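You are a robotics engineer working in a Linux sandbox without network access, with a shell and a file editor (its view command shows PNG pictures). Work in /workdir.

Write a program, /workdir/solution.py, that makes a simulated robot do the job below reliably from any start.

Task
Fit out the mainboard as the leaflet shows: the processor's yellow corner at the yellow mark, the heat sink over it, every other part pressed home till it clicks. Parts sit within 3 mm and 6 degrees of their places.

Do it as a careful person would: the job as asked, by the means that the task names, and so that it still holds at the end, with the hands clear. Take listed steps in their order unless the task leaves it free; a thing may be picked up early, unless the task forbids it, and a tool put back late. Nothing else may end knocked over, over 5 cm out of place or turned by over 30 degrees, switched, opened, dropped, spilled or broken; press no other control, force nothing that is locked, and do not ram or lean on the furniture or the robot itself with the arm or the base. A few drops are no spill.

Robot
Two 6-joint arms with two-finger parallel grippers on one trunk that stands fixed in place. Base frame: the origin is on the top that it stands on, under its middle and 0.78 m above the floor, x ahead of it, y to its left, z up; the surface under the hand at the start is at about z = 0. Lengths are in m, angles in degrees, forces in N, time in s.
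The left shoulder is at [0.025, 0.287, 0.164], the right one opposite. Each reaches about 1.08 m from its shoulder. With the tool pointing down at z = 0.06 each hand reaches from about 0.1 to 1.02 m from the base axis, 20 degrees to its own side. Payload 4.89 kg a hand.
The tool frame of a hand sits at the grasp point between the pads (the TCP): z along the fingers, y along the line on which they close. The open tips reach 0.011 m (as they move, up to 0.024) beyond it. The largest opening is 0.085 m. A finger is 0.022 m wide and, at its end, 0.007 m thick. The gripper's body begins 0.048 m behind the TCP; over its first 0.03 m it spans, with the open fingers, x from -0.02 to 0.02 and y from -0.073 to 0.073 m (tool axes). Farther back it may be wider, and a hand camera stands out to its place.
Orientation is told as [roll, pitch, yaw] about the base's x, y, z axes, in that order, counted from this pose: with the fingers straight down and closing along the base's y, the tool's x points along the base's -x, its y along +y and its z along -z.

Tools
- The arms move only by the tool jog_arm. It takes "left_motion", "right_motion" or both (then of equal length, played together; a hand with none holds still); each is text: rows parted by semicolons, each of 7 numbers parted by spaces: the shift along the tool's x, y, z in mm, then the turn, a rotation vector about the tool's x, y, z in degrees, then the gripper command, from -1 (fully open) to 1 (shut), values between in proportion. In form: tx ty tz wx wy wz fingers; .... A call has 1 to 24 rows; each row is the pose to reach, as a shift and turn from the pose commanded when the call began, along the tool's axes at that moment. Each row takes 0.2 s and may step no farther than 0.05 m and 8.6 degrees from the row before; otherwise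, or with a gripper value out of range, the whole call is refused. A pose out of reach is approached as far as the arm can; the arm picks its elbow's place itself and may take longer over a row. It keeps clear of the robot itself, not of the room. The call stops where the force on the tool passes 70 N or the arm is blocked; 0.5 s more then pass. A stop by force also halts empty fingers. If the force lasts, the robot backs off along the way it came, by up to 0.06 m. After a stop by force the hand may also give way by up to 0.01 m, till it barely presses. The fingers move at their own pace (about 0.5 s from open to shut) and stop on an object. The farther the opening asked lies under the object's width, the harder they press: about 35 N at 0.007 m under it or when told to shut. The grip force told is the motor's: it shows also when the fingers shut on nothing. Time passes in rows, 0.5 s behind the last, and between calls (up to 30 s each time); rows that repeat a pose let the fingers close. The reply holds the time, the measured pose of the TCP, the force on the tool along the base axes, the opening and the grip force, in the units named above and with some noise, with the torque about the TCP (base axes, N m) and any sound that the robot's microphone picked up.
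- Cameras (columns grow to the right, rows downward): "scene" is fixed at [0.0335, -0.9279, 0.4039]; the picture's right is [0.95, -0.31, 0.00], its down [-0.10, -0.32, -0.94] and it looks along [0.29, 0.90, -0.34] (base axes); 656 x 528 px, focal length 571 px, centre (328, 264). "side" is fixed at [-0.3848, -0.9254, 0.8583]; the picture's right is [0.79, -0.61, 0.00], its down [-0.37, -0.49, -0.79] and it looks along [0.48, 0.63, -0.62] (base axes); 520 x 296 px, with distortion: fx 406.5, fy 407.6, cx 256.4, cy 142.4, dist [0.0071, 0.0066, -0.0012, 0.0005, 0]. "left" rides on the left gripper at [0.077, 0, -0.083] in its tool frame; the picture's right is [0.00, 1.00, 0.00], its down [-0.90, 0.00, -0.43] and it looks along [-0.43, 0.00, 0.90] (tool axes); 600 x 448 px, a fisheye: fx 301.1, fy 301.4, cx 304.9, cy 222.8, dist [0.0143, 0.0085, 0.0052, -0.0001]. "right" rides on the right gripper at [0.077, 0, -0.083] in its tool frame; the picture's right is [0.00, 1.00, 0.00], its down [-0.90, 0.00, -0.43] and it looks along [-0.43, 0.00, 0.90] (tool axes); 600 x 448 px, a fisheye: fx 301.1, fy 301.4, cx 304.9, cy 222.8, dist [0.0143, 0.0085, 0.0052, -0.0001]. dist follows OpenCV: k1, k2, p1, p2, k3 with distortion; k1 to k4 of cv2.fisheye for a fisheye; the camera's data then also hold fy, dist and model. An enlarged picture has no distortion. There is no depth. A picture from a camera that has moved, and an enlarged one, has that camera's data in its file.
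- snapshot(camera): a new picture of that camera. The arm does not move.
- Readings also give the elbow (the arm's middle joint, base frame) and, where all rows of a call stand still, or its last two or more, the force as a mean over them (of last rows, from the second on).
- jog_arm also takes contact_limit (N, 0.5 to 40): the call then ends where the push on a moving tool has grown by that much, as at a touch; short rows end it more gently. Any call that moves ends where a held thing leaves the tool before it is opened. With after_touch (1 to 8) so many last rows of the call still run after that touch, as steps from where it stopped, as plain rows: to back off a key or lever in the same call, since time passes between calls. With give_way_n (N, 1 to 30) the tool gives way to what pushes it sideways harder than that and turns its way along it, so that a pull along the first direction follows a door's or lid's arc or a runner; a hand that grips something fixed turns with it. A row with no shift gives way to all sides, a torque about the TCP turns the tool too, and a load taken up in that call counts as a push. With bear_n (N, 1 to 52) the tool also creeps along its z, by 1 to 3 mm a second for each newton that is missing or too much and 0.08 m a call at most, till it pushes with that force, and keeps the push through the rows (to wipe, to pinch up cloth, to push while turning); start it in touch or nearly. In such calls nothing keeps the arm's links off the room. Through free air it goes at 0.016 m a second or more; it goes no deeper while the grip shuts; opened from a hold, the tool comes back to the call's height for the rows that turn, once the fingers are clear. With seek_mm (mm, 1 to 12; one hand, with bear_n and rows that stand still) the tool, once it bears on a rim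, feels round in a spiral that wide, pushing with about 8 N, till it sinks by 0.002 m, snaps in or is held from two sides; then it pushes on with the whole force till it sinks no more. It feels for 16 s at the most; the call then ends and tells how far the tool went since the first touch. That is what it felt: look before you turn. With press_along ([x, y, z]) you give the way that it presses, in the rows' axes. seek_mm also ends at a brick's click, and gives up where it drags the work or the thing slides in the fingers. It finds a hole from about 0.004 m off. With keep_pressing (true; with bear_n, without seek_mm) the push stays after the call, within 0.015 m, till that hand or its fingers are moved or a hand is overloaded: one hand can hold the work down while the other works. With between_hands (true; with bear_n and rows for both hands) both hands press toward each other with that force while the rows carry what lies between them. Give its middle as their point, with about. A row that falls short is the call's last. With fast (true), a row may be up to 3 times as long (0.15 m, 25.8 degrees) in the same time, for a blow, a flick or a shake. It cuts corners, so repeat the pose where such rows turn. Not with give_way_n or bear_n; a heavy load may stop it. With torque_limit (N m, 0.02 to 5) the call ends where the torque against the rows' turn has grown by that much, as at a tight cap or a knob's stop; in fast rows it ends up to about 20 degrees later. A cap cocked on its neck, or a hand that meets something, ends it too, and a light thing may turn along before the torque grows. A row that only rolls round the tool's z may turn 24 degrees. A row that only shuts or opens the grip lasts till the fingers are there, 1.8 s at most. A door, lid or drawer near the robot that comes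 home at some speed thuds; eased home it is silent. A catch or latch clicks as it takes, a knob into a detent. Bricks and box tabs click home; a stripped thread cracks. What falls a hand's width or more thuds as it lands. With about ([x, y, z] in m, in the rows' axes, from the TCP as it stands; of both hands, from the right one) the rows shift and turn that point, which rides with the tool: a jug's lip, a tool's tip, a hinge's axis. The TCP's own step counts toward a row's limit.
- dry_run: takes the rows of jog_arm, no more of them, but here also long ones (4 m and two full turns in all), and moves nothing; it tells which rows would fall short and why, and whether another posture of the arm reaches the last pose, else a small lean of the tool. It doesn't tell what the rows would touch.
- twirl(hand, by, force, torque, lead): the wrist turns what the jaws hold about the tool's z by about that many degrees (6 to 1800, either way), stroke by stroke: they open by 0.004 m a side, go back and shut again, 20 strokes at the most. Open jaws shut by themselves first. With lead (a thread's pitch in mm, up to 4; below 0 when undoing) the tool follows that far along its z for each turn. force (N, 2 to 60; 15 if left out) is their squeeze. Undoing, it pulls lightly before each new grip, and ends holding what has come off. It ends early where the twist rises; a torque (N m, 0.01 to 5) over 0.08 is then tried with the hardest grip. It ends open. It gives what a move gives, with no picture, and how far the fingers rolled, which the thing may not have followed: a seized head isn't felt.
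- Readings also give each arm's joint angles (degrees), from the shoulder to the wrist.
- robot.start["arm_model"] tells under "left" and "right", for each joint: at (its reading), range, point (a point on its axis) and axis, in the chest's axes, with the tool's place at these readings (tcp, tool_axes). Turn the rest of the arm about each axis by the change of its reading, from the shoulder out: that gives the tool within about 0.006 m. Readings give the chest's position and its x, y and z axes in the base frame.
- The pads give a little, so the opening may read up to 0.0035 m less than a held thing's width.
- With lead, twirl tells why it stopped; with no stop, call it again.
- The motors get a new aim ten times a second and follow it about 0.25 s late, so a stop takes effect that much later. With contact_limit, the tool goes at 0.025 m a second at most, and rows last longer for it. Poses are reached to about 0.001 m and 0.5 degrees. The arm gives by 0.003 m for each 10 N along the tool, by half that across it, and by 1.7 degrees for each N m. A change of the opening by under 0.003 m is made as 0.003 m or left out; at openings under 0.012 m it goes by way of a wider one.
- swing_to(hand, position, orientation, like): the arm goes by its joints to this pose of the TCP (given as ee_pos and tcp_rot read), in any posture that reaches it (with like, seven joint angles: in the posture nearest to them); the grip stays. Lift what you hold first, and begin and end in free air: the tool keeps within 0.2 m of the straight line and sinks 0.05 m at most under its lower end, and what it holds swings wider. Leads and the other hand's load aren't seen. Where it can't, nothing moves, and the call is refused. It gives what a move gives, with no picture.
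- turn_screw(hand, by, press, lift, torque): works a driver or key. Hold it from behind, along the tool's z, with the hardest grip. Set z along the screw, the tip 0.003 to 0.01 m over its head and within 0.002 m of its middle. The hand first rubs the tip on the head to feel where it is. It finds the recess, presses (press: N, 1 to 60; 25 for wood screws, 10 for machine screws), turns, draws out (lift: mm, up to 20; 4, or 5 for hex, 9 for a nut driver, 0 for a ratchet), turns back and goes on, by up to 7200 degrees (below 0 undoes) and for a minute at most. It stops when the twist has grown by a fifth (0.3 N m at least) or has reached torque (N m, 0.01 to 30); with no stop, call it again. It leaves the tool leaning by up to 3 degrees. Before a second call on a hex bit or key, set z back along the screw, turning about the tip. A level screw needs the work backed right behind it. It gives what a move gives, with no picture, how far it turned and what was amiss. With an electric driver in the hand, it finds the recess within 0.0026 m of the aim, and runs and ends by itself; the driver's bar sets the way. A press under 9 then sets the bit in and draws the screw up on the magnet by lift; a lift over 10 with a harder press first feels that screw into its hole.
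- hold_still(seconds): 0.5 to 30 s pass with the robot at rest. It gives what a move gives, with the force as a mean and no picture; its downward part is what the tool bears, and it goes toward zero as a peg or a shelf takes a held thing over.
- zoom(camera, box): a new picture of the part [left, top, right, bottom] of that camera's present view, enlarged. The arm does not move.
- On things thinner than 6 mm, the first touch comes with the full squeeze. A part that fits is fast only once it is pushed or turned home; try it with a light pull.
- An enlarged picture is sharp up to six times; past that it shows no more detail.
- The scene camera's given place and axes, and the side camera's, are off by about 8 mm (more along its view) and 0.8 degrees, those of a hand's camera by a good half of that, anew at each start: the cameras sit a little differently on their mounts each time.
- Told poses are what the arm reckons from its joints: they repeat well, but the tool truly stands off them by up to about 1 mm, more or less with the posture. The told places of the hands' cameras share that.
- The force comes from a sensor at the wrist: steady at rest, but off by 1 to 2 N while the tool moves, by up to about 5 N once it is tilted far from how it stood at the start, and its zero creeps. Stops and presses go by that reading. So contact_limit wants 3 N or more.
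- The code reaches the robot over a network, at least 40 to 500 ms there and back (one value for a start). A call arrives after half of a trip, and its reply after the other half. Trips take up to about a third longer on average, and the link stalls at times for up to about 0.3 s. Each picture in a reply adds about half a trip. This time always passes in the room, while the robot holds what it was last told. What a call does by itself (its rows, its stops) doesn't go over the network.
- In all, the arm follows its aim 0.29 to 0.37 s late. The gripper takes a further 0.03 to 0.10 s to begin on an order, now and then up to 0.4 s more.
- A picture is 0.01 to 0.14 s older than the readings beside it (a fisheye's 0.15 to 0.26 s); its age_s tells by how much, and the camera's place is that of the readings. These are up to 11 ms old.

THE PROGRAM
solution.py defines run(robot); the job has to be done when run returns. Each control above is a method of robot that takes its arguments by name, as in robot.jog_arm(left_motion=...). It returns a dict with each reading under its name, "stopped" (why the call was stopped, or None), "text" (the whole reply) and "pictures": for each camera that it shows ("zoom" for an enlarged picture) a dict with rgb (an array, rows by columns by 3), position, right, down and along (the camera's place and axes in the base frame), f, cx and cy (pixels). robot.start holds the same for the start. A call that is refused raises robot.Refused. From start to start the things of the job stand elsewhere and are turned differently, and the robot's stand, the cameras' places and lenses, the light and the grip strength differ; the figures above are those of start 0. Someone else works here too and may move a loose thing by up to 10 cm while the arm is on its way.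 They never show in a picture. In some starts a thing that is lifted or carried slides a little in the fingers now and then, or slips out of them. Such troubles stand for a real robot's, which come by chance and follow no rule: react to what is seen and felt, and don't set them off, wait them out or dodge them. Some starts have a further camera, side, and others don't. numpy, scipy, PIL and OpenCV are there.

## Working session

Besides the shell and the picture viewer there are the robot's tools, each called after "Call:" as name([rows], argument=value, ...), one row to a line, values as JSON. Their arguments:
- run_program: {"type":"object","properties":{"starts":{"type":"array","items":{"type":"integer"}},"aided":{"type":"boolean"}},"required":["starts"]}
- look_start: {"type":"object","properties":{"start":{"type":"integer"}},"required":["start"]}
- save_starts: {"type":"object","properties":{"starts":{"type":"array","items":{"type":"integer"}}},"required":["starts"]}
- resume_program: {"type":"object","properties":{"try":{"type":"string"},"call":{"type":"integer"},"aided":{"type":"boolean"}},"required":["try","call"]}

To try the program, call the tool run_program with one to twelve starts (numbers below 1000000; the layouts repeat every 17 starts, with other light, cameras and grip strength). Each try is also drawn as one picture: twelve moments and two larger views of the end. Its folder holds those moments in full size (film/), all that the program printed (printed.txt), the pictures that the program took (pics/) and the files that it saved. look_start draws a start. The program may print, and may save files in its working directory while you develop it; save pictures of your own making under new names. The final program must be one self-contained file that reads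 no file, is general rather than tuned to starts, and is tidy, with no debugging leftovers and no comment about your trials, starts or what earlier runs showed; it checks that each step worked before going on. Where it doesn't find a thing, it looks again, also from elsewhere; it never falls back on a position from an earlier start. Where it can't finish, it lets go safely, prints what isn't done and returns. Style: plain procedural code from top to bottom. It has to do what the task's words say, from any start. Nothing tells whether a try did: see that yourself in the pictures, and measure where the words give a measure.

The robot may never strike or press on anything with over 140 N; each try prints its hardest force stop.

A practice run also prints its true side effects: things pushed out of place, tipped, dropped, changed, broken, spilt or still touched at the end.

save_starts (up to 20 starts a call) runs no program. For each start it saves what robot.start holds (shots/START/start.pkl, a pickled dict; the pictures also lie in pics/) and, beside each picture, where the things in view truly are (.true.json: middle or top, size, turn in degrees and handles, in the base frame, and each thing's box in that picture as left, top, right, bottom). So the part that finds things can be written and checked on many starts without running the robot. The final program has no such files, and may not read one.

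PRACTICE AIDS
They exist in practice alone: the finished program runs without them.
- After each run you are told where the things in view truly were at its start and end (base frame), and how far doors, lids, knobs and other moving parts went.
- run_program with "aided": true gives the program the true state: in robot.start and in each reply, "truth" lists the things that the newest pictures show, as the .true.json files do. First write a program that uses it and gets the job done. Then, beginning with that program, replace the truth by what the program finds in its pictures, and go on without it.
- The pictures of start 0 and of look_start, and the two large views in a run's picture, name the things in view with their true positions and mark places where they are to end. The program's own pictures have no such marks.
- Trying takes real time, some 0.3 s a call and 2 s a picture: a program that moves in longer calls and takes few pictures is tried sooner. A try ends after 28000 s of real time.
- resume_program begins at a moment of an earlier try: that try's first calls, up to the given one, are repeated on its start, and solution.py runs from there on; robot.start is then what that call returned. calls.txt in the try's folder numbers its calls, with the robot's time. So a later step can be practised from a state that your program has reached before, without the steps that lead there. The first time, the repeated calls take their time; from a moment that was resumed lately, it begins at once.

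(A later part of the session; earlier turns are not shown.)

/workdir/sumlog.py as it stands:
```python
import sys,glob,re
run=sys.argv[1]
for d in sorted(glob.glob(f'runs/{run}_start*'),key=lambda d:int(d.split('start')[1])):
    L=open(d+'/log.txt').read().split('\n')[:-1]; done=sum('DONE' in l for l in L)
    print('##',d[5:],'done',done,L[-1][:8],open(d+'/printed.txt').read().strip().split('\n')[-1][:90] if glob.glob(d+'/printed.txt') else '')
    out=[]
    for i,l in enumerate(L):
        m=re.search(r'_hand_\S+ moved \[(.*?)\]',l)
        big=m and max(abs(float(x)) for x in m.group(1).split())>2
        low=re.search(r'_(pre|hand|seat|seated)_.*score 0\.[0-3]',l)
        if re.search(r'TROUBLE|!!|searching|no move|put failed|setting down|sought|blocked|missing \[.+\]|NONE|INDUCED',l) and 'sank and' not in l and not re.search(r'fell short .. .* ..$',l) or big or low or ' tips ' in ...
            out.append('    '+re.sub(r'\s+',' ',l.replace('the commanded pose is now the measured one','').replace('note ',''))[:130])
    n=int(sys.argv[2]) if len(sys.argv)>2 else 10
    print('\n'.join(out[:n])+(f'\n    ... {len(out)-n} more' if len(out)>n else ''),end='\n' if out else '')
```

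```bash
cd /workdir; python3 sumlog.py 031 12
```

```text
## 031_start34 done 18 [1872] n All parts are fitted.
    [854] 111_seat_tray moved [-0.2 -0.4 -0. -0. -0. 0. ] score 0.37
    [966] 126_seat_tray moved [ 0. -0.3 -0. -0. 0. 0. ] score 0.36
    [1041] TROUBLE push pin 3 no way there
    [1149] TROUBLE push pin 3 no way there
    [1180] TROUBLE push pin 3 no way there
    [1218] TROUBLE push pin 3 no way there
    [1247] TROUBLE push pin 3 no way there
    [1275] TROUBLE push pin 3 no way there
    [1288] no move push pin 3
    [1313] TROUBLE push pin 3 no way there
    [1513] 177_seat_board moved [-0.2 -0.5 0.1 -0. -0. -0. ] score 0.27
    [1554] tips [260.3 72.2 92.3] F [0.8 0.5 0.3] w 24.9 
    ... 8 more
## 031_start35 done 18 [1823] n All parts are fitted.
    [710] 081_hand_stick1 moved [-0.3 0.1 -3.6 -0. 0.3 -0.1] score 0.55 TRUE- [-0.2 0. -0.8] tilt 0 before TRUE- [-0.5 0.1 -4.4] tilt 
    [796] 092_seat_rack moved [-0.7 0.1 0. -0. 0. 0. ] score 0.39
    [840] 099_seat_rack moved [-0.1 0.2 -0. 0. 0. -0. ] score 0.39
    [1238] !! jog left stopped in row 23 (left hand): the held thing left the tool; ['heard: thud'] [ 418. -230. 100.] []
    [1238] put failed stopped in row 23 (left hand): the held thing left the tool; 
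    [1238] TROUBLE push pin 3 stopped in row 23 (left hand): the held thing left the tool; 
    [1238] searching push pin 3 0
    [1627] 187_seat_board moved [-0.7 0.2 0. -0. 0. -0.1] score 0.27
    [1667] tips [259.8 71.9 90.1] F [0.3 0.6 0.5] w 25.3 
    [1703] TROUBLE blue card no way there
    [1735] 195_hand_bluecard moved [-0.3 -0.1 -0.6 0.2 0.4 -0.2] score 0.35
    [1810] tips [299.9 46.6 93.7] F [1. 1.8 0.2] w 24.9 
## 031_start36 done 5 [1056] n Not done: coin cell, memory stick, memory stick, memory stick, memory stick, round heat si
    [740] 073_seated_coincell moved [ 0.2 -0.3 -4.1 0.1 -0.1 -0.1] score 0.35 TRUE- [ 7.3 -4. 2.3] tilt 14
    [767] 074_seated_coincell moved [-0.1 0.1 -0.2 -0. 0.3 -0. ] score 0.33 TRUE- [ 6.4 -4.1 2.5] tilt 13
    [794] 075_seated_coincell moved [ 0. -1. -1.4 -0.2 0.1 0.2] score 0.36 TRUE- [ 7.4 -3. 4. ] tilt 14
    [820] TROUBLE coin cell missed
    [827] no move coin cell
    [864] no move coin cell
    [917] blocked [271.9 -55.8 60.8] F [-1.4 1.9 2.3] w 24.0 touch 
    [918] TROUBLE coin cell something in the way
    [940] blocked [272.3 -55.7 60.8] F [-1.1 2. 2. ] w 24.3 touch 
    [942] TROUBLE coin cell something in the way
    [960] TROUBLE coin cell not where it was
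    [984] blocked [271.7 -54.1 60.5] F [-1.3 2.1 2.8] w 24.0 touch 
    ... 6 more
## 031_start38 done 18 [1392] n All parts are fitted.
    [445] 054_seat_tray moved [ 0. 0.3 0.2 0. -0. -0. ] score 0.36
    [746] 095_pre_round moved [ 0. -0. -0. 0. -0. 0.] score 0.12 TRUE- [-10. -28.4 0.5] tilt 0
    [746] TROUBLE round heat sink not where it was
    [838] 109_seat_tray moved [ 0.4 -0. -0. 0. -0. 0. ] score 0.37
    [1139] 150_seat_tray moved [ 0. -0.1 0. 0. 0. -0. ] score 0.39
    [1301] tips [260. 71.7 90. ] F [-0.5 -0.7 0.1] w 25.1 
    [1361] 176_hand_bluecard moved [-0. 0.7 -0.8 0.9 -0.1 -0.4] score 0.35
    [1380] tips [299.6 47.2 94.9] F [-0.2 0. 0.1] w 24.3 
## 031_start39 done 18 [1989] n All parts are fitted.
    [197] !! jog left stopped in row 4 (left hand): the held thing left the tool; [] [ 274. -312. 62.] []
    [197] TROUBLE processor slipped out
    [197] searching processor 0
    [232] no move processor
    [310] searching processor 0
    [399] no move processor
    [475] !! jog left stopped in row 8 (left hand): the held thing left the tool; [] [ 364. -154. 69.] []
    [475] put failed stopped in row 8 (left hand): the held thing left the tool; 
    [475] TROUBLE processor stopped in row 8 (left hand): the held thing left the tool; 
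    [475] searching processor 0
    [996] !! jog left stopped in row 7 (left hand): the held thing left the tool; [] [292. -14. 140.] []
    [996] put failed stopped in row 7 (left hand): the held thing left the tool; 
    ... 22 more
## 031_start40 done 17 [2606] T Not done: blue card
    [1250] !! jog right stopped in row 17 (right hand): the held thing left the tool; [] [ 260. -253. 100.] []
    [1250] put failed stopped in row 17 (right hand): the held thing left the tool; 
    [1250] TROUBLE push pin 2 stopped in row 17 (right hand): the held thing left the tool; 
    [1250] searching push pin 2 0
    [1303] TROUBLE push pin 2 missed
    [1348] !! jog right stopped in row 12 (right hand): the held thing left the tool; [] [ 274. -318. 100.] []
    [1348] put failed stopped in row 12 (right hand): the held thing left the tool; 
    [1348] TROUBLE push pin 3 stopped in row 12 (right hand): the held thing left the tool; 
    [1348] searching push pin 3 0
    [1538] searching push pin 2 0
    [1556] searching push pin 2 1
    [1818] !! jog right stopped in row 17 (right hand): the held thing left the tool; [] [ 405. -391. 100.] []
    ... 33 more
## 031_start42 done 14 [1447] n Not done: push pin, fan, yellow card, blue card
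    [492] !! jog right stopped in row 7 (right hand): the held thing left the tool; [] [ 343. -420. 100.] []
    [492] put failed stopped in row 7 (right hand): the held thing left the tool; 
    [492] TROUBLE chipset heat sink stopped in row 7 (right hand): the held thing left the tool; 
    [492] searching chipset heat sink 0
    [1003] 120_hand_pin1 moved [ 0.1 -0.2 -0.1 -0.3 -0.2 0. ] score 0.31 TRUE- [ 0.6 -0.7 -0.8] tilt 1 before TRUE- [ 0.7 -0.9 -0.9] t
    [1226] 143_pre_pin3 moved [0. 0. 0. 0. 0. 0.] score 0.08 TRUE- [-10.4 -23.3 -0. ] tilt 90
    [1226] TROUBLE push pin 3 not where it was
    [1247] searching push pin 3 0
    [1356] !! jog right stopped in row 15 (right hand): the held thing left the tool; ['heard: thud'] [ 369. -323. 101.] []
    [1356] put failed stopped in row 15 (right hand): the held thing left the tool; 
    [1356] TROUBLE push pin 4 stopped in row 15 (right hand): the held thing left the tool; 
    [1356] searching push pin 4 0
    ... 3 more
## 031_start43 done 18 [1827] n All parts are fitted.
    [192] !! jog right stopped in row 11 (right hand): the held thing left the tool; [] [394. -0. 59.] []
    [192] put failed stopped in row 11 (right hand): the held thing left the tool; 
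    [192] TROUBLE processor stopped in row 11 (right hand): the held thing left the tool; 
    [192] searching processor 0
    [334] !! jog right stopped in row 4 (right hand): the held thing left the tool; [] [163. -35. 95.] []
    [334] put failed stopped in row 4 (right hand): the held thing left the tool; 
    [334] TROUBLE regulator heat sink 1 stopped in row 4 (right hand): the held thing left the tool; 
    [334] searching regulator heat sink 1 0
    [362] no move regulator heat sink 1
    [408] no move regulator heat sink 1
    [627] 081_seat_tray moved [ 0.3 0.6 -0.3 -0. -0. -0. ] score 0.32
    [864] 117_seat_rack moved [-0.1 -0. -0. -0. -0. 0. ] score 0.34
    ... 44 more
```

```bash
cd /workdir && ls && wc -l src/*.py
```

```text
__pycache__
a1.py
a2.py
a3.py
a4.py
ba.py
bak
base.py
cache.pk
cal_left_1.npy
cal_right_1.npy
cl.sh
dbg.py
dev.py
e1.py
e2.py
e3.py
e4.py
e5.py
e6.py
ed.py
g.png
grid.py
lib.py
m1.py
m2.py
m3.py
meas.py
mk.sh
mkcache.py
mock.py
mont.py
noroute.pk
p1.py
par.sh
pics
probe2.pk
probe3.pk
q1.py
q10.py
q11.py
q12.py
q13.py
q2.py
q3.py
q4.py
q5.py
q6.py
q7.py
q8.py
q9.py
runs
s1.py
shots
show.sh
solution.py
src
start0
sumlog.py
sweep.py
t1.py
t10.py
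t11.py
t12.py
t13.py
t14.py
t15.py
t16.py
t2.py
t20.py
t3.py
t4.py
t5.py
t6.py
t7.py
t8.py
t9.py
v
x1.py
x2.py
x3.py
x_common.py
xcache.py
xdrop.py
   137 src/a_geom.py
   128 src/b_fit.py
   247 src/c_arm.py
   151 src/d_things.py
   142 src/e_move.py
   105 src/f_look.py
   276 src/g_plan.py
   115 src/h_calib.py
   342 src/h_find.py
   411 src/i_handle.py
   324 src/j_job.py
  2378 total
```

```bash
cd /workdir && cat src/j_job.py
```

```text
# ---------------------------------------------------------------- keeping track of things

first_views = []  # the bench as it was at the start


def nearer_hand(point):
    return now["hand"] if abs(point[1]) < 130 or held[now["hand"]] else "left" if point[1] > 0 else "right"


def find_all(views, names):
    """Looks for these things all over the bench; for those still missing once more, when the rest is known."""
    missing = list(names)
    for _ in range(2):
        missing = [name for name in missing if not find(name, views, *bench_area())]
    return missing


def look_over_bench():
    """Gets to know the cameras and the bench. Gives the names of the things that weren't found."""
    views = {hand: survey(hand) for hand in HANDS}
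    for hand in HANDS:
        set_gains(hand, views[hand])
    both = views["right"] + views["left"]
    centre = board_middle(both)
    for hand in [] if centre is None else HANDS[::-1]:
        if not calibrate(hand, centre, views[hand]):
            calibrate(hand, centre + [-15, 10, 0], views[hand])
    for view in both:
        view["pose"] = view["tool"] @ mount[view["hand"]]
        DEBUG("save", "sur", view)
    first_views.extend(both)
    missing = find_all(both, NAMES)
    return missing and find_all(survey("right", 70) + survey("left", 70), missing)


def settle(name):
    """Spins a round part's frame till its x points up. A part alone on the bench lies flat on it, unless it is a card."""
    if HANDLING.get(NAMES[name], {}).get("turns") is SPINS:
        things[name]["pose"] = things[name]["pose"] @ turn(EZ, heading(things[name]["pose"][2, :3]))
    pose, corners = things[name]["pose"], KINDS[NAMES[name]]["shape"]["corners"]
    flat = levelled(NAMES[name], pose)
    if (NAMES[name] in HANDLING and "card" not in name and flat[2, :3] @ pose[2, :3] > 0.95
            and apply(pose, corners)[:, 2].min() < 3 and gap(solids_of(name), on_bench([name]), 3) > 2):
        things[name]["pose"] = shift(z=-apply(flat, corners)[:, 2].min()) @ flat


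def look_closely(name):
    """Looks at a thing from two sides, again if it isn't where it was taken to be. Tells whether it is there."""
    for _ in range(3):
        centre, radius = middle_of(name), KINDS[NAMES[name]]["radius"]
        hand = nearer_hand(centre)
        views = look_round(hand, outline_of(name), name) or look_round(OTHER[hand], outline_of(name), name)
        found = bool(views) and find(name, views, centre - 1.5 * radius - 25, centre + 1.5 * radius + 25)
        DEBUG("close", name, views)
        settle(name)
        if not found or np.linalg.norm(middle_of(name) - centre) < 0.4 * radius + 10:
            return found
    return False


def search_views(name, attempt):
    """New pictures in which to look for a thing, and the corners of where to look; wider at each attempt."""
    DEBUG("note", "searching", name, attempt)
    if attempt >= 2:
        return changes_since(first_views) if attempt == 2 else survey("right", 70) + survey("left", 70), *bench_area()
    centre = middle_of(name) * [1, 1, 0]
    patch = level_grid(centre - 90, centre + 91, 10, 45).reshape(-1, 3)
    views = look_round(nearer_hand(centre), patch, name, 3, 230) if attempt else changes_since(best_views(first_views, patch, 4))
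    return views, centre - 200, centre + 200


def search(name):
    """Looks for a thing round about where it was, then all over the bench. Tells whether it was found."""
    before = things.get(name)
    for attempt in range(0 if before else 2, 4):
        views, low, high = search_views(name, attempt)
        for _ in range(3):
            if not find(name, views, low, high, 0.35):
                break
            DEBUG("close", name, views)
            guess = things[name]["pose"]
            if look_closely(name):
                return True
            for view in views:
                tints_of(view)[silhouette(view, guess, KINDS[NAMES[name]]["shape"]["corners"]) > 0] = TINTS.index("mat")
            del things[name]
            things.update({name: before} if before else {})
    return False


def parts_on(fixture):
    return [name for name in loose_near(solids_of(fixture), 2, dropped) if middle_of(name)[2] > 12]


def follow(fixture):
    """Makes sure of where a fixture is, and tells whether it is there. What stands on it is taken to have moved with it."""
    before, parts = things[fixture]["pose"], parts_on(fixture)
    found = look_closely(fixture) or search(fixture)
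    for name in parts:
        things[name]["pose"] = things[fixture]["pose"] @ inverse(before) @ things[name]["pose"]
    return found


def locate(name):
    """Makes sure of where a part is. If it has left its place on a stand, the stand may have been moved with it."""
    if name not in things or things[name].get("doubtful"):
        return search(name)
    before, stands = things[name], [stand for stand in FIXTURES[1:] if stand in things and name in parts_on(stand)]
    found = look_closely(name)
    if stands and not (found and np.abs(things[name]["pose"] - before["pose"]).max() < 6):
        things[name] = before
        follow(stands[0])
        found = look_closely(name)
    return found or search(name)


def seat_offset(name, step):
    """How the part stands off its seat, in the seat's frame, where it is turned as near to it as it may be."""
    kind_name, fixture, place = step
    off = inverse(things[fixture]["pose"] @ place) @ things[name]["pose"]
    if HANDLING[kind_name]["turns"] is SPINS:
        return to_step(frame(off[:3, 3], EX, off[:3, 2]))
    return min((to_step(off @ other) for other in HANDLING[kind_name]["turns"]), key=lambda step: np.linalg.norm(step[3:]))


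def in_seat(name, step):
    off = seat_offset(name, step)
    return np.hypot(*off[:2]) < 3 and off[2] < HANDLING[step[0]]["entry"] + 1 and np.linalg.norm(off[3:]) < 12


def lies_flush(name, step):
    off = seat_offset(name, step)
    return np.hypot(*off[:2]) < 2 and off[2] < 1.5 and np.linalg.norm(off[3:]) < 4


def see_seated(name, step):
    """Looks at a part that has been set on its seat. Tells whether it is in it."""
    views = look_round(now["hand"], outline_of(name), name)
    seat = things[name]["pose"] @ inverse(from_step(seat_offset(name, step)))
    pose, score = fit_thing(name, views, (1, 1, 1.5, 2, 2, 2), shift(*middle_of(name)), [seat, shift(z=2.5) @ seat], 1)
    DEBUG("seated", name, views, pose, score)
    things[name]["pose"] = pose
    DEBUG("note", "offset", seat_offset(name, step))
    return score > 0.3 and in_seat(name, step)


# ---------------------------------------------------------------- deciding what to do next


def loose_near(solids, within, but):
    """The names of the loose parts that come this near to some solids, the nearest first."""
    gaps = {name: gap(solids, solids_of(name), within) for name in things
            if NAMES[name] in HANDLING and name not in fitted and name not in but and not in_hand(name)}
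    return sorted((name for name in gaps if gaps[name] < within), key=gaps.get)


def first_move(name, fixture, seats, stops, shunned):
    """The first move on a way to the part's seat with these stops: a plan, the fixture and the places on it; or None."""
    if not stops:
        plan = plan_move(name, things[fixture]["pose"] @ seats, HANDLING[NAMES[name]].get("lean", 22), shunned)
        return plan and (plan, fixture, seats)
    before = things[name]["pose"]
    stand, places = stops[0](name)
    poses = placed_on(stand, places)
    drawbacks = 3.0 * (stops[0] is lying_places) * (np.linalg.norm((poses - before)[:, :3, 3], axis=1) < 50)
    for _ in range(24 if stops[0] is lying_places else 4):
        plan = plan_move(name, poses, 72, shunned, drawbacks)
        if plan is None:
            break
        things[name]["pose"] = poses[plan[3]]
        onward = first_move(name, fixture, seats, stops[1:], ())
        things[name]["pose"] = before
        if onward:
            return plan, stand, places
        apart = np.abs(poses @ np.array(HANDLING[NAMES[name]]["turns"])[:, None] - poses[plan[3]])
        drawbacks += 2.0 * (apart[..., :3, :3].max(axis=(2, 3)).min(axis=0) < 0.1) + 1.0 * (apart[0, :, :3, 3].max(axis=1) < 30)
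    return None


def next_move(name, fixture, seats, shunned, bench_first):
    """The first move on the shortest way to the part's seat: straight there, or by way of a stand, the bench or both."""
    ways = [(), (free_stands,), (lying_places, free_stands)]
    ways.insert(1 if bench_first else 3, (lying_places,))
    return next(filter(None, (first_move(name, fixture, seats, stops, shunned) for stops in ways)), None)


def clear_away(name, spared=()):
    """Moves a part out of the way: to its stand if that can be done, else to a free spot. Tells whether it did."""
    if not locate(name):
        return False
    if uncover(name, spared):
        return True
    stand, places = free_stands(name)
    plan = None
    if stand and not is_upright(name) and "card" not in name:
        plan = plan_move(name, placed_on(stand, places), 72)
    if plan is None:
        stand, places = lying_places(name)
        plan = plan_move(name, places, 72)
    DEBUG("plan", name, plan, stand, places)
    return plan is not None and carry(name, plan, stand, places) is None and locate(name)


def uncover(name, spared=()):
    """Frees a part of another that lies on it or is wedged into it. Tells whether anything was moved."""
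    for other in loose_near(solids_of(name), 1.0, [name, *spared]):
        if "card" in name and "card" in other and locate(other) and gap(solids_of(name), solids_of(other)) < 1:
            lower, upper = sorted((name, other), key=lambda card: middle_of(card)[2])
            if pull_apart(upper, lower) or pull_apart(lower, upper):
                return True
        if middle_of(other)[2] > middle_of(name)[2] + 2 and clear_away(other, [*spared, name]):
            return True
    return False


def make_room(name, fixture, seats):
    """Moves a loose part that may be what keeps this one from being moved, or else nudges this one. Tells whether it did."""
    own = KINDS[NAMES[name]]["solids"]
    stand, places = HANDLING[NAMES[name]].get("stands", (None, []))
    at_stands = [carried(things[stand]["pose"] @ place, own) for place in places
                 if stand in things and not is_upright(name)]
    needed = np.vstack([solids_of(name), carried(things[fixture]["pose"] @ seats[0], own)] + at_stands)
    return (any(clear_away(other) for other in loose_near(needed, 30, [name]))
            or (name in dropped or not is_upright(name)) and nudge(name))


def finish_seating(name, step):
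    """Sees to it that a part that has been set on its seat is right home. Tells whether it is."""
    for pushes in range(3):
        if not (see_seated(name, step) or locate(name) and in_seat(name, step)):
            clicked.discard(name)
            return False
        if not HANDLING[step[0]]["clicks"]:
            return lies_flush(name, step)
        if name in clicked or pushes == 2:
            return name in clicked
        if push_in(name, things[step[1]]["pose"] @ step[2]):
            clicked.add(name)


def is_over_board(name):
    return gap(rod(middle_of(name), middle_of(name) * [1, 1, 0], 0)[None], solids_of("board"), 1) < 1


def do_step(step):
    """Brings a part of this step's kind to its seat, by as many moves as it takes. Tells whether it is home."""
    kind_name, fixture, place = step
    seats = place @ np.array(HANDLING[kind_name]["turns"])
    spare = [name for name in NAMES if NAMES[name] == kind_name and name not in fitted]
    shunned, put_off = {name: [] for name in spare}, set()
    for attempt in range(24):
        name = min(spare, key=lambda name: (name not in things, name in put_off, len(shunned[name]) // 2, name not in dropped,
                                            name in things and -things[name]["pose"][2, 2].round()))
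        if not locate(name):
            spare.remove(name)
            if not spare:
                return False
            continue
        if uncover(name):
            continue
        move = next_move(name, fixture, seats, shunned[name], "card" in name and attempt % 5 < 2)
        if move is None and lies_flush(name, step):
            fitted[name] = step
            return True
        if move is None and kind_name == "memory stick" and hand_over(name):
            continue
        if move is None and name not in put_off and len(spare) > 1 and not is_over_board(name):
            DEBUG("note", "no move; put off", name)
            put_off.add(name)
            continue
        if move is None:
            DEBUG("note", "no move", name)
            shunned[name].append(None)
            if not make_room(name, fixture, seats) and shunned[name].count(None) > 2:
                return False
            continue
        DEBUG("plan", name, *move)
        trouble = carry(name, *move, home=move[1] == fixture and HANDLING[kind_name]["clicks"])
        if trouble: DEBUG("note", "TROUBLE", name, trouble)
        if in_seat(name, step) if trouble == "sits fast" else not trouble and move[1] == fixture and finish_seating(name, step):
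            fitted[name] = step
            return True
        hand, way = move[0][0], move[0][1]["way"]
        if trouble in ("fell short", "no way there"):
            shunned[name] += [hand, (hand, way), (hand, way)]
        else:
            shunned[name] = shunned[name] + [(hand, way)] if trouble or move[1] == fixture else []
    return False


def processor_lies_right():
    """The processor doesn't click, and nothing holds it till the heat sink is on; so it is looked at once more then."""
    return see_seated("processor", fitted["processor"]) and lies_flush("processor", fitted["processor"])


def do_job(undone):
    """Works through these steps, and strikes out those that are done."""
    while undone and "board" in things:
        if undone[0][0] == "round heat sink" and not processor_lies_right() and not do_step(fitted.pop("processor")):
            undone.insert(0, JOB[0])
            return
        if not do_step(undone[0]):
            return
        DEBUG("note", "DONE", undone[0][0])
        undone.pop(0)


def run(robot):
    now.update(robot=robot, reply=robot.start, hand=None)
    undone = list(JOB)
    try:
        missing = look_over_bench()
        DEBUG("note", "missing", missing)
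        do_job(undone)
    except robot.Refused as refusal:
        print("The robot refused a call:", refusal)
    for hand in HANDS:
        if still_holds(hand):
            set_down(hand)
        opening_asked[hand] = WIDEST
        park(hand, ASIDE)
    print("Not done: " + ", ".join(step[0] for step in undone) if undone else "All parts are fitted.")
```

```bash
cd /workdir && cat src/i_handle.py
```

```text
# ---------------------------------------------------------------- handling one part

clicked = set()  # the names of the parts that have been heard to click home
overlooked = {}  # by name: where a part wasn't made out when it was to be gripped; if it is found there again, it is there
SLIDES = ([(down, 0, swing) for down in (0, 3, 6, 9, 12, 15) for swing in (0, 7, -7, 15, -15)]
          + [(down, aside, swing) for down in (0, 3, 6) for aside in (2.5, -2.5) for swing in (0, 7, -7)]
          + [(down, 0, swing) for down in (0, 3) for swing in (23, -23, 31, -31)])  # how a part may slide in the fingers
TIPS = dict(pose=DOWN @ shift(z=-tip_ahead(0)), width=0, way=None)  # the shut finger tips on a spot, as a grasp


def widest_opening(tool, width, around, spares=(14, 10, 7, 4.5)):
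    """How far the fingers can open round a part without coming nearer to other things than need be."""
    rooms = [gap(carried(tool, finger_solids(width, min(WIDEST, width + spare))), around, 2.5) for spare in spares]
    return min(WIDEST, width + next(spare for spare, room in zip(spares, rooms) if room > rooms[-1] - 0.1))


def back_off(hand, distance=45.0):
    return slide(hand, aim_of(hand) @ shift(z=-distance), 15)


def rise(hand, height, **options):
    return slide(hand, shift(z=height) @ aim_of(hand), 8, **options)


def height_over(hand, pose):
    return (tool_of(hand) - pose)[2, 3]


def close_up(hand, name):
    return zoom(hand, ball(middle_of(name), 1.15 * KINDS[things[name]["kind"]]["radius"] + 4))


def force_on(hand):
    return np.array(call("hold_still", seconds=0.5)[hand + "_wrist_force"])


def stand_comes_along(hand, name):
    """Whether the stand from which a part has just been lifted hangs on it."""
    stands = [stand for stand in FIXTURES[1:] if stand in things and gap(solids_of(name), solids_of(stand), 2) < 2]
    if not stands or "stands" not in HANDLING[NAMES[name]]:
        return False
    load = (now["unladen"] - force_on(hand))[2]
    DEBUG("note", "load", load)
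    return load > 3 or load > 1.4 and not see_fixture(hand, stands[0], things[name]["pose"][:3, 3])


def grip(name, hand, grasp):
    """Shuts the fingers on a part. Gives what went wrong, or None."""
    tool = things[name]["pose"] @ grasp["pose"]
    opening_asked[hand] = widest_opening(tool, grasp["width"], standing_about([name]))
    trouble = travel(hand, tool @ shift(z=-45), [tool])
    if trouble:
        return trouble
    view, now["unladen"] = close_up(hand, name), force_on(hand)
    pose, score = fit_thing(name, [view], (0.7, 0.7, 0.4, 0.5, 0.5, 1), shift(*middle_of(name)),
                            round_about(things[name]["pose"]), 1 if in_hand(name) else 0.65)
    DEBUG("pre", name, view, pose, score)
    seen = score > 0.22 and filled(NAMES[name], pose, [outline_view(view, name)]) > 0.55 - 0.5 * max(0.0, score - 0.4)
    if not (seen or in_hand(name) or np.linalg.norm(overlooked.get(name, np.inf) - middle_of(name)) < 3):
        overlooked[name] = middle_of(name)
        return "not where it was"
    things[name]["pose"] = pose
    tool = pose @ grasp["pose"]
    if slide(hand, tool, 15, contact_limit=7):
        if to_step(inverse(tool) @ tool_of(hand))[2] < -2.5:
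            DEBUG("blocked", hand)
            back_off(hand)
            return "something in the way"
        rise(hand, 0.7)
    DEBUG("down", hand)
    set_fingers(hand, grasp["width"] - 12 if grasp["width"] > 30 else 0)
    DEBUG("shut", hand)
    if not -3 < opening_of(hand) - grasp["width"] < 2 or opening_of(hand) < 0.6:
        set_fingers(hand, widest_opening(tool, max(grasp["width"], opening_of(hand)), standing_about([name])))
        back_off(hand)
        return "missed"
    off = to_step(inverse(tool_of(hand)) @ tool)
    held[hand] = name, from_step(off * [1, 0, 1, 0, 1, 0]) @ inverse(grasp["pose"])
    things[name]["pose"] = tool_of(hand) @ held[hand][1]
    view = with_covers(close_up(hand, name), name)
    DEBUG("save", "ref", view)
    grip_width[hand], grip_edges[hand] = opening_of(hand), edges_on(KINDS[NAMES[name]]["shape"], things[name]["pose"], view)
    handled.add(name)
    return None


def take(name, hand, grasp):
    """Picks a part up, or takes it over from the other hand. Gives what went wrong, or None."""
    trouble, tool = grip(name, hand, grasp), aim_of(hand)
    if trouble:
        return trouble
    if held[OTHER[hand]]:
        let_go(OTHER[hand])
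        park(OTHER[hand], ASIDE)
    trouble = rise(hand, 25, contact_limit=8)
    DEBUG("lifted", hand)
    if still_holds(hand) and trouble and height_over(hand, tool) < 6:
        jog(hand, [tool])
        let_go(hand)
        return "sits fast"
    if still_holds(hand) and stand_comes_along(hand, name):
        slide(hand, tool, 5, contact_limit=7)
        let_go(hand)
        return "its stand comes along"
    return trouble if still_holds(hand) else "slipped out"


def still_holds(hand):
    """Tells whether the part is in the fingers. If it has slipped out, it is taken to lie below them."""
    if held[hand] and opening_of(hand) < max(0.5 * grip_width[hand], grip_width[hand] - 7):
        name = held[hand][0]
        things[name]["pose"], held[hand] = tool_of(hand) @ held[hand][1], None
        things[name]["pose"][2, 3] -= middle_of(name)[2] - 12
        things[name]["doubtful"] = True
        dropped.add(name)
        DEBUG("lost", hand)
    return held[hand] is not None


def see_in_hand(hand, from_aside=False):
    """Brings what is known of the held part's place in the fingers up to date, for it may have slid.

    The edges that it showed when it was gripped tell how far, or else its shape as the other hand sees it from aside.
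    """
    name, tool, from_aside = held[hand][0], tool_of(hand), from_aside and not held[OTHER[hand]]
    shape, pads = KINDS[NAMES[name]]["shape"], tool @ shift(z=15)
    before = things[name]["pose"] = tool @ held[hand][1]
    views = look_round(OTHER[hand], outline_of(name), name) if from_aside else []
    views = [with_covers(view, name) for view in [close_up(hand, name), *views]]
    if from_aside:
        park(OTHER[hand], ASIDE)
        now["hand"] = hand
    starts = [shift(z=-down) @ pads @ shift(aside) @ turn(EY, swing) @ inverse(pads) @ before for down, aside, swing in SLIDES]
    slid, _ = best_fit(shape if views[1:] else grip_edges[hand], starts, views, (1, 0.2, 1.2, 0.7, 3, 0.7), pads, 0.8)
    pose, score = fit_edges(shape, slid, views, (0.5, 0.15, 0.7, 0.5, 2, 0.5), axes=pads)
    DEBUG("note", "slid", to_step(inverse(pads) @ slid @ inverse(before) @ pads).round(1), _, len(grip_edges[hand]["points"]))
    DEBUG("hand", name, views, pose, score)
    things[name]["pose"] = pose
    held[hand] = name, inverse(tool) @ pose


def see_fixture(hand, fixture, spot):
    """Brings the fixture's pose up to date, as the hand sees it from where it is. Tells whether it is there."""
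    view = zoom(hand, ball(spot, 75))
    pose, score = fit_thing(fixture, [view], (0.7, 0.7, 0.4, 0.1, 0.1, 0.2), shift(*spot), reaches=(1.5, 1.0, 0.7, 0.5))
    DEBUG("seat", fixture, view, pose, score)
    if score > 0.25:
        things[fixture]["pose"] = pose
    return score > 0.25


def press(hand, force, **options):
    """Pushes straight down. The arm would spring outward under the load, so the tool is drawn in meanwhile."""
    inward = unit((apply(MIRROR[hand], SHOULDER) - aim_of(hand)[:3, 3]) * [1, 1, 0]) * (0 if options else 0.05 * force)
    jog(hand, [shift(*share * inward) @ aim_of(hand) for share in (0.2, 0.6, 1, 1, 1)], bear_n=force,
        press_along=[float(n) for n in -tool_of(hand)[2, :3]], **options)
    DEBUG("press", hand)


def press_home(hand, travel_left):
    """Presses harder each time, till it clicks or the tool has sunk farther than the part can. Tells whether it clicked."""
    clicks, start = now["clicks"], aim_of(hand)
    for force in (33, 42, 50):
        press(hand, force)
        if now["clicks"] > clicks or -height_over(hand, start) > travel_left + 1.5:
            break
        jog(hand, [shift(*(start - aim_of(hand))[:2, 3]) @ aim_of(hand)])
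    return now["clicks"] > clicks


def let_go(hand):
    name, tool = held[hand][0], tool_of(hand)
    things[name]["pose"] = tool @ held[hand][1]
    held[hand] = None
    dropped.discard(name)
    set_fingers(hand, widest_opening(tool, opening_of(hand), standing_about([name]), (10, 7, 4.5)))
    DEBUG("open", hand)
    back_off(hand)


def hover(hand, fixture, place, from_aside, followed=False):
    """Brings the held part over its place on a fixture or on the bench, and looks at both. Gives what went wrong, or None."""
    name = held[hand][0]
    above = shift(z=HANDLING[NAMES[name]]["entry"] + 16)
    trouble = travel(hand, above @ placed_on(fixture, place)[0] @ inverse(held[hand][1]))
    if not still_holds(hand) or trouble:
        return trouble or "slipped out"
    if fixture and not (see_fixture(hand, fixture, placed_on(fixture, place)[0, :3, 3]) or fixture == "board" or followed):
        return hover(hand, fixture, place, from_aside, True) if follow(fixture) and still_holds(hand) else "its place is gone"
    see_in_hand(hand, from_aside)
    tool = placed_on(fixture, place)[0] @ inverse(held[hand][1])
    lowest, around = shift(z=HANDLING[NAMES[name]].get("short", 0.7)) @ tool, standing_about()
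    if gap(carried(lowest, finger_solids(*[grip_width[hand]] * 2)), around) < -1.5 or arm_room(hand, lowest, around) < -4:
        return "has slid in the fingers"
    return travel(hand, above @ tool) if np.abs(to_step(inverse(above @ tool) @ tool_of(hand))).max() > 5 else None


def put(hand, fixture, place, home=False, wary=False):
    """Sets the held part down at its place on a fixture or on the bench; with home, presses it till it clicks.

    With wary, and always for a card, the other hand first looks at how it is held. Gives what went wrong, or None.
    """
    trouble = hover(hand, fixture, place, bool(fixture) and (wary or "card" in held[hand][0]))
    if not still_holds(hand) or trouble:
        return trouble or "slipped out"
    name, seat, clicks = held[hand][0], placed_on(fixture, place)[0], now["clicks"]
    handling, tool = HANDLING[NAMES[name]], seat @ inverse(held[hand][1])
    short, entered = handling.get("short", 1.0), max(handling["entry"] - 1, handling.get("short", 1.0))
    trouble = slide(hand, shift(z=handling["entry"] + 4) @ tool, 6, contact_limit=7)
    if trouble:
        rise(hand, 10)
        return trouble
    slide(hand, shift(z=-4 if fixture else -8) @ tool, 3, contact_limit=5)
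    if not still_holds(hand):
        return "slipped out"
    DEBUG("touch", hand, seat)
    if fixture and height_over(hand, tool) > short:
        press(hand, 9)
        DEBUG("light", hand, seat)
        if height_over(hand, tool) > entered:
            press(hand, 10, seek_mm=3)
            DEBUG("sought", hand, seat)
    if fixture and now["clicks"] <= clicks and not -2.6 < height_over(hand, tool) < entered:
        rise(hand, 20)
        return "doesn't go in"
    if home and now["clicks"] <= clicks and "short" not in handling:
        press_home(hand, height_over(hand, tool))
        DEBUG("pressed", hand, seat)
    let_go(hand)
    if home and now["clicks"] > clicks:
        clicked.add(name)
    return None


def set_down(hand):
    """Puts the held part on a stand or on the bench, wherever that can be done as it is held."""
    name = held[hand][0]
    for fixture, places in [free_stands(name)] * (not riders) + [lying_places(name)]:
        poses, drawbacks = placed_on(fixture, places), np.zeros(len(places))
        for attempt in range(3):
            if not still_holds(hand):
                return
            grasp = dict(pose=inverse(held[hand][1]), width=grip_width[hand], way=None)
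            number = cheapest_reach(hand, grasp, shift(z=0.7) @ poses, lean_costs(poses, grasp, 72, 1.5) + drawbacks,
                                    all_round(hand), joints_of(hand)[5], {})[1]
            if number is not None:
                DEBUG("note", "setting down", fixture, poses[number][:3, 3])
                put(hand, fixture, places[number], wary=attempt > 0)
                drawbacks[number] = np.inf
    if still_holds(hand):
        slide(hand, shift(z=-tool_of(hand)[2, 3]) @ aim_of(hand), contact_limit=5)
        let_go(hand)


def carry(name, plan, fixture, places, home=False):
    """Moves a part as planned; if that fails, it is set down elsewhere. Gives what went wrong, or None."""
    hand, grasp, spin, number = plan
    things[name]["pose"] = things[name]["pose"] @ spin
    trouble = take(name, hand, grasp)
    for wary in (False, True):
        if still_holds(hand):
            trouble = put(hand, fixture, places[number], home, wary)
            if trouble: DEBUG("note", "put failed", trouble)
    if still_holds(hand):
        set_down(hand)
    return trouble


def hand_over(name):
    """Stands up a part that lies flat: one hand holds it out by its edges, the other takes it to its stand.

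    Tells whether a way to do that was found.
    """
    plan = plan_hand_over(name)
    if plan is None:
        return False
    giver, grasp, meeting, offers = plan
    DEBUG("note", "HAND OVER", giver, grasp["way"], to_step(meeting), len(offers))
    if take(name, giver, grasp) is None and travel(giver, meeting @ grasp["pose"]) is None and still_holds(giver):
        see_in_hand(giver)
        now["hand"] = OTHER[giver]
        for offer in offers[:4]:
            if held[giver]:
                trouble = take(name, OTHER[giver], offer)
                DEBUG("note", "offer", offer["way"], trouble)
    for hand in HANDS:
        if still_holds(hand):
            set_down(hand)
    return True


def wriggle_free(hand, name, other):
    """Pulls the card in this hand away from the one in the other hand, twisting it to and fro. Tells whether it came free."""
    start, way = tool_of(hand), unit((middle_of(name) - middle_of(other)) * [1, 1, 0])
    joint = inverse(start) @ shift(*(middle_of(name) + middle_of(other)) / 2)
    for _ in range(20):
        rows = [aim_of(hand) @ joint @ turn(EZ, 10 * np.sin(n * np.pi / 4)) @ inverse(joint) for n in range(17)]
        jog(hand, rows, bear_n=44, press_along=[float(n) for n in way @ tool_of(hand)[:3, :3]])
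        DEBUG("wriggled", hand)
        DEBUG("other", OTHER[hand])
        if not (still_holds(hand) and still_holds(OTHER[hand])):
            return False
        if way @ (tool_of(hand) - start)[:3, 3] > 65:
            return True
    return False


def pull_apart(name, other):
    """Parts two cards that touch: one hand holds out the first; if the other comes along, the other hand pulls it off.

    Tells whether a way to do that was found.
    """
    plan = plan_parting(name, other)
    if plan is None:
        return False
    hand, grasp, meeting, offer = plan
    lay, trouble = things[other]["pose"], take(name, hand, grasp)
    riders[other] = inverse(things[name]["pose"] @ grasp["pose"]) @ lay
    if not trouble and travel(hand, meeting @ grasp["pose"]) is None and still_holds(hand):
        things[name]["pose"], things[other]["pose"] = tool_of(hand) @ held[hand][1], tool_of(hand) @ riders[other]
        if grip(other, OTHER[hand], offer) is None and wriggle_free(OTHER[hand], other, name):
            riders.clear()
        elif held[hand] and held[OTHER[hand]]:
            let_go(OTHER[hand])
    for side in (OTHER[hand], hand):
        if still_holds(side):
            set_down(side)
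    if riders.pop(other, None) is not None:
        things[other]["pose"] = lay
    return True


def hover_tips(name, spots, costs, pinched=False):
    """Brings the finger tips of a hand over one of these poses at a part, shut or ready to pinch its edge.

    Gives the hand and the number of the spot, or None and None.
    """
    for hand in (now["hand"], OTHER[now["hand"]]):
        number = cheapest_reach(hand, TIPS, shift(z=1) @ spots, costs, all_round(hand, [name]), joints_of(hand)[5], {})[1]
        if number is not None:
            tool = spots[number] @ TIPS["pose"]
            opening_asked[hand] = widest_opening(tool, 3, standing_about([name]), (22, 14, 8)) if pinched else 0
            if travel(hand, shift(z=20) @ tool) is None:
                return hand, number
    return None, None


def push_in(name, seat):
    """Presses a part that is in its seat home with the finger tips; a card is pinched upright by its edge for that.

    Tells whether it clicked.
    """
    form, pinched = KINDS[things[name]["kind"]], "card" in name
    top = form["top"] - 2.8 if pinched else form["middle"][2] + form["size"][2] / 2 - 0.1
    spots = shift(z=(things[name]["pose"] - seat)[2, 3] + top) @ seat @ np.array(QUARTERS[1::2] if pinched else SPINS)
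    hand, number = hover_tips(name, spots, np.zeros(len(spots)), pinched)
    if hand is None:
        return False
    tool, clicks, opening = spots[number] @ TIPS["pose"], now["clicks"], opening_asked[hand]
    slide(hand, tool if pinched else shift(z=-3) @ tool, 5, contact_limit=5)
    DEBUG("tips", hand)
    set_fingers(hand, 0)
    DEBUG("shut", hand)
    if now["clicks"] <= clicks and opening_of(hand) < 4.5:
        press_home(hand, HANDLING[things[name]["kind"]]["entry"])
    set_fingers(hand, opening / 2)
    back_off(hand)
    return now["clicks"] > clicks


def nudge(name):
    """Pushes a part that the fingers can't get round toward free room, with their tips. Tells whether it went easily."""
    middle, around, pose, radius = middle_of(name), standing_about([name]), things[name]["pose"], KINDS[NAMES[name]]["radius"]
    corners = apply(pose, KINDS[NAMES[name]]["shape"]["corners"]) - middle
    low, top = corners[:, 2].min(), corners[:, 2].max()
    walls = around[around[:, 2] + extents(around)[:, 2] > middle[2] + low + 1]
    probes = [rod(point, point + 0.1 * EZ, 0)[None] for point in outline_of(name)]
    pushes = []
    for spin in turn(EZ, heading(pose[:3, 0])) @ np.array(SPINS if radius < 40 else QUARTERS):
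        steps = [shift(*length * spin[:3, 0]) for length in range(0, 51, 5)]
        tight = np.array([gap(carried(step, solids_of(name)), walls, 1) for step in steps])
        rooms = np.array([np.mean([gap(carried(step, probe), walls, 22) for probe in probes]) for step in steps])
        for height in (low + 1.6, 0, top - 1.6):
            spot = shift(*middle) @ spin @ shift(-radius - 15, 0, height)
            for _ in range(5):
                fingers = carried(spot @ TIPS["pose"], finger_solids(0, 0))
                spot = spot @ shift(gap(fingers, solids_of(name), 99) - 2)
            blocked = (tight < tight[0] - 1) | [gap(carried(step, fingers), around, 1) < 0.3 for step in steps]
            gains = np.where(np.cumsum(blocked) > 0, -99, rooms - rooms[0] - 0.05 * np.arange(len(steps)))
            if gains.max() > 0.5:
                pushes.append((0.1 * abs(height) - gains.max(), spot, steps[np.argmax(gains)]))
    if not pushes:
        return False
    costs, spots, steps = (np.array(column) for column in zip(*pushes))
    hand, number = hover_tips(name, spots, costs)
    if hand is None:
        return False
    tool = spots[number] @ TIPS["pose"]
    DEBUG("note", "nudge", to_step(spots[number]), steps[number][:3, 3], costs[number])
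    stuck = slide(hand, tool, 6, contact_limit=4)
    if not stuck:
        at_rest = force_on(hand)
        stuck = any(slide(hand, pose, 5, contact_limit=5) or np.linalg.norm(force_on(hand) - at_rest) > 2.2
                    for pose in line(tool, steps[number] @ tool, 8))
        things[name]["pose"] = shift(*(tool_of(hand) - tool)[:2, 3]) @ things[name]["pose"]
        DEBUG("nudged", hand)
        slide(hand, shift(*-2 * unit(steps[number][:3, 3])) @ aim_of(hand))
    back_off(hand)
    return not stuck
```

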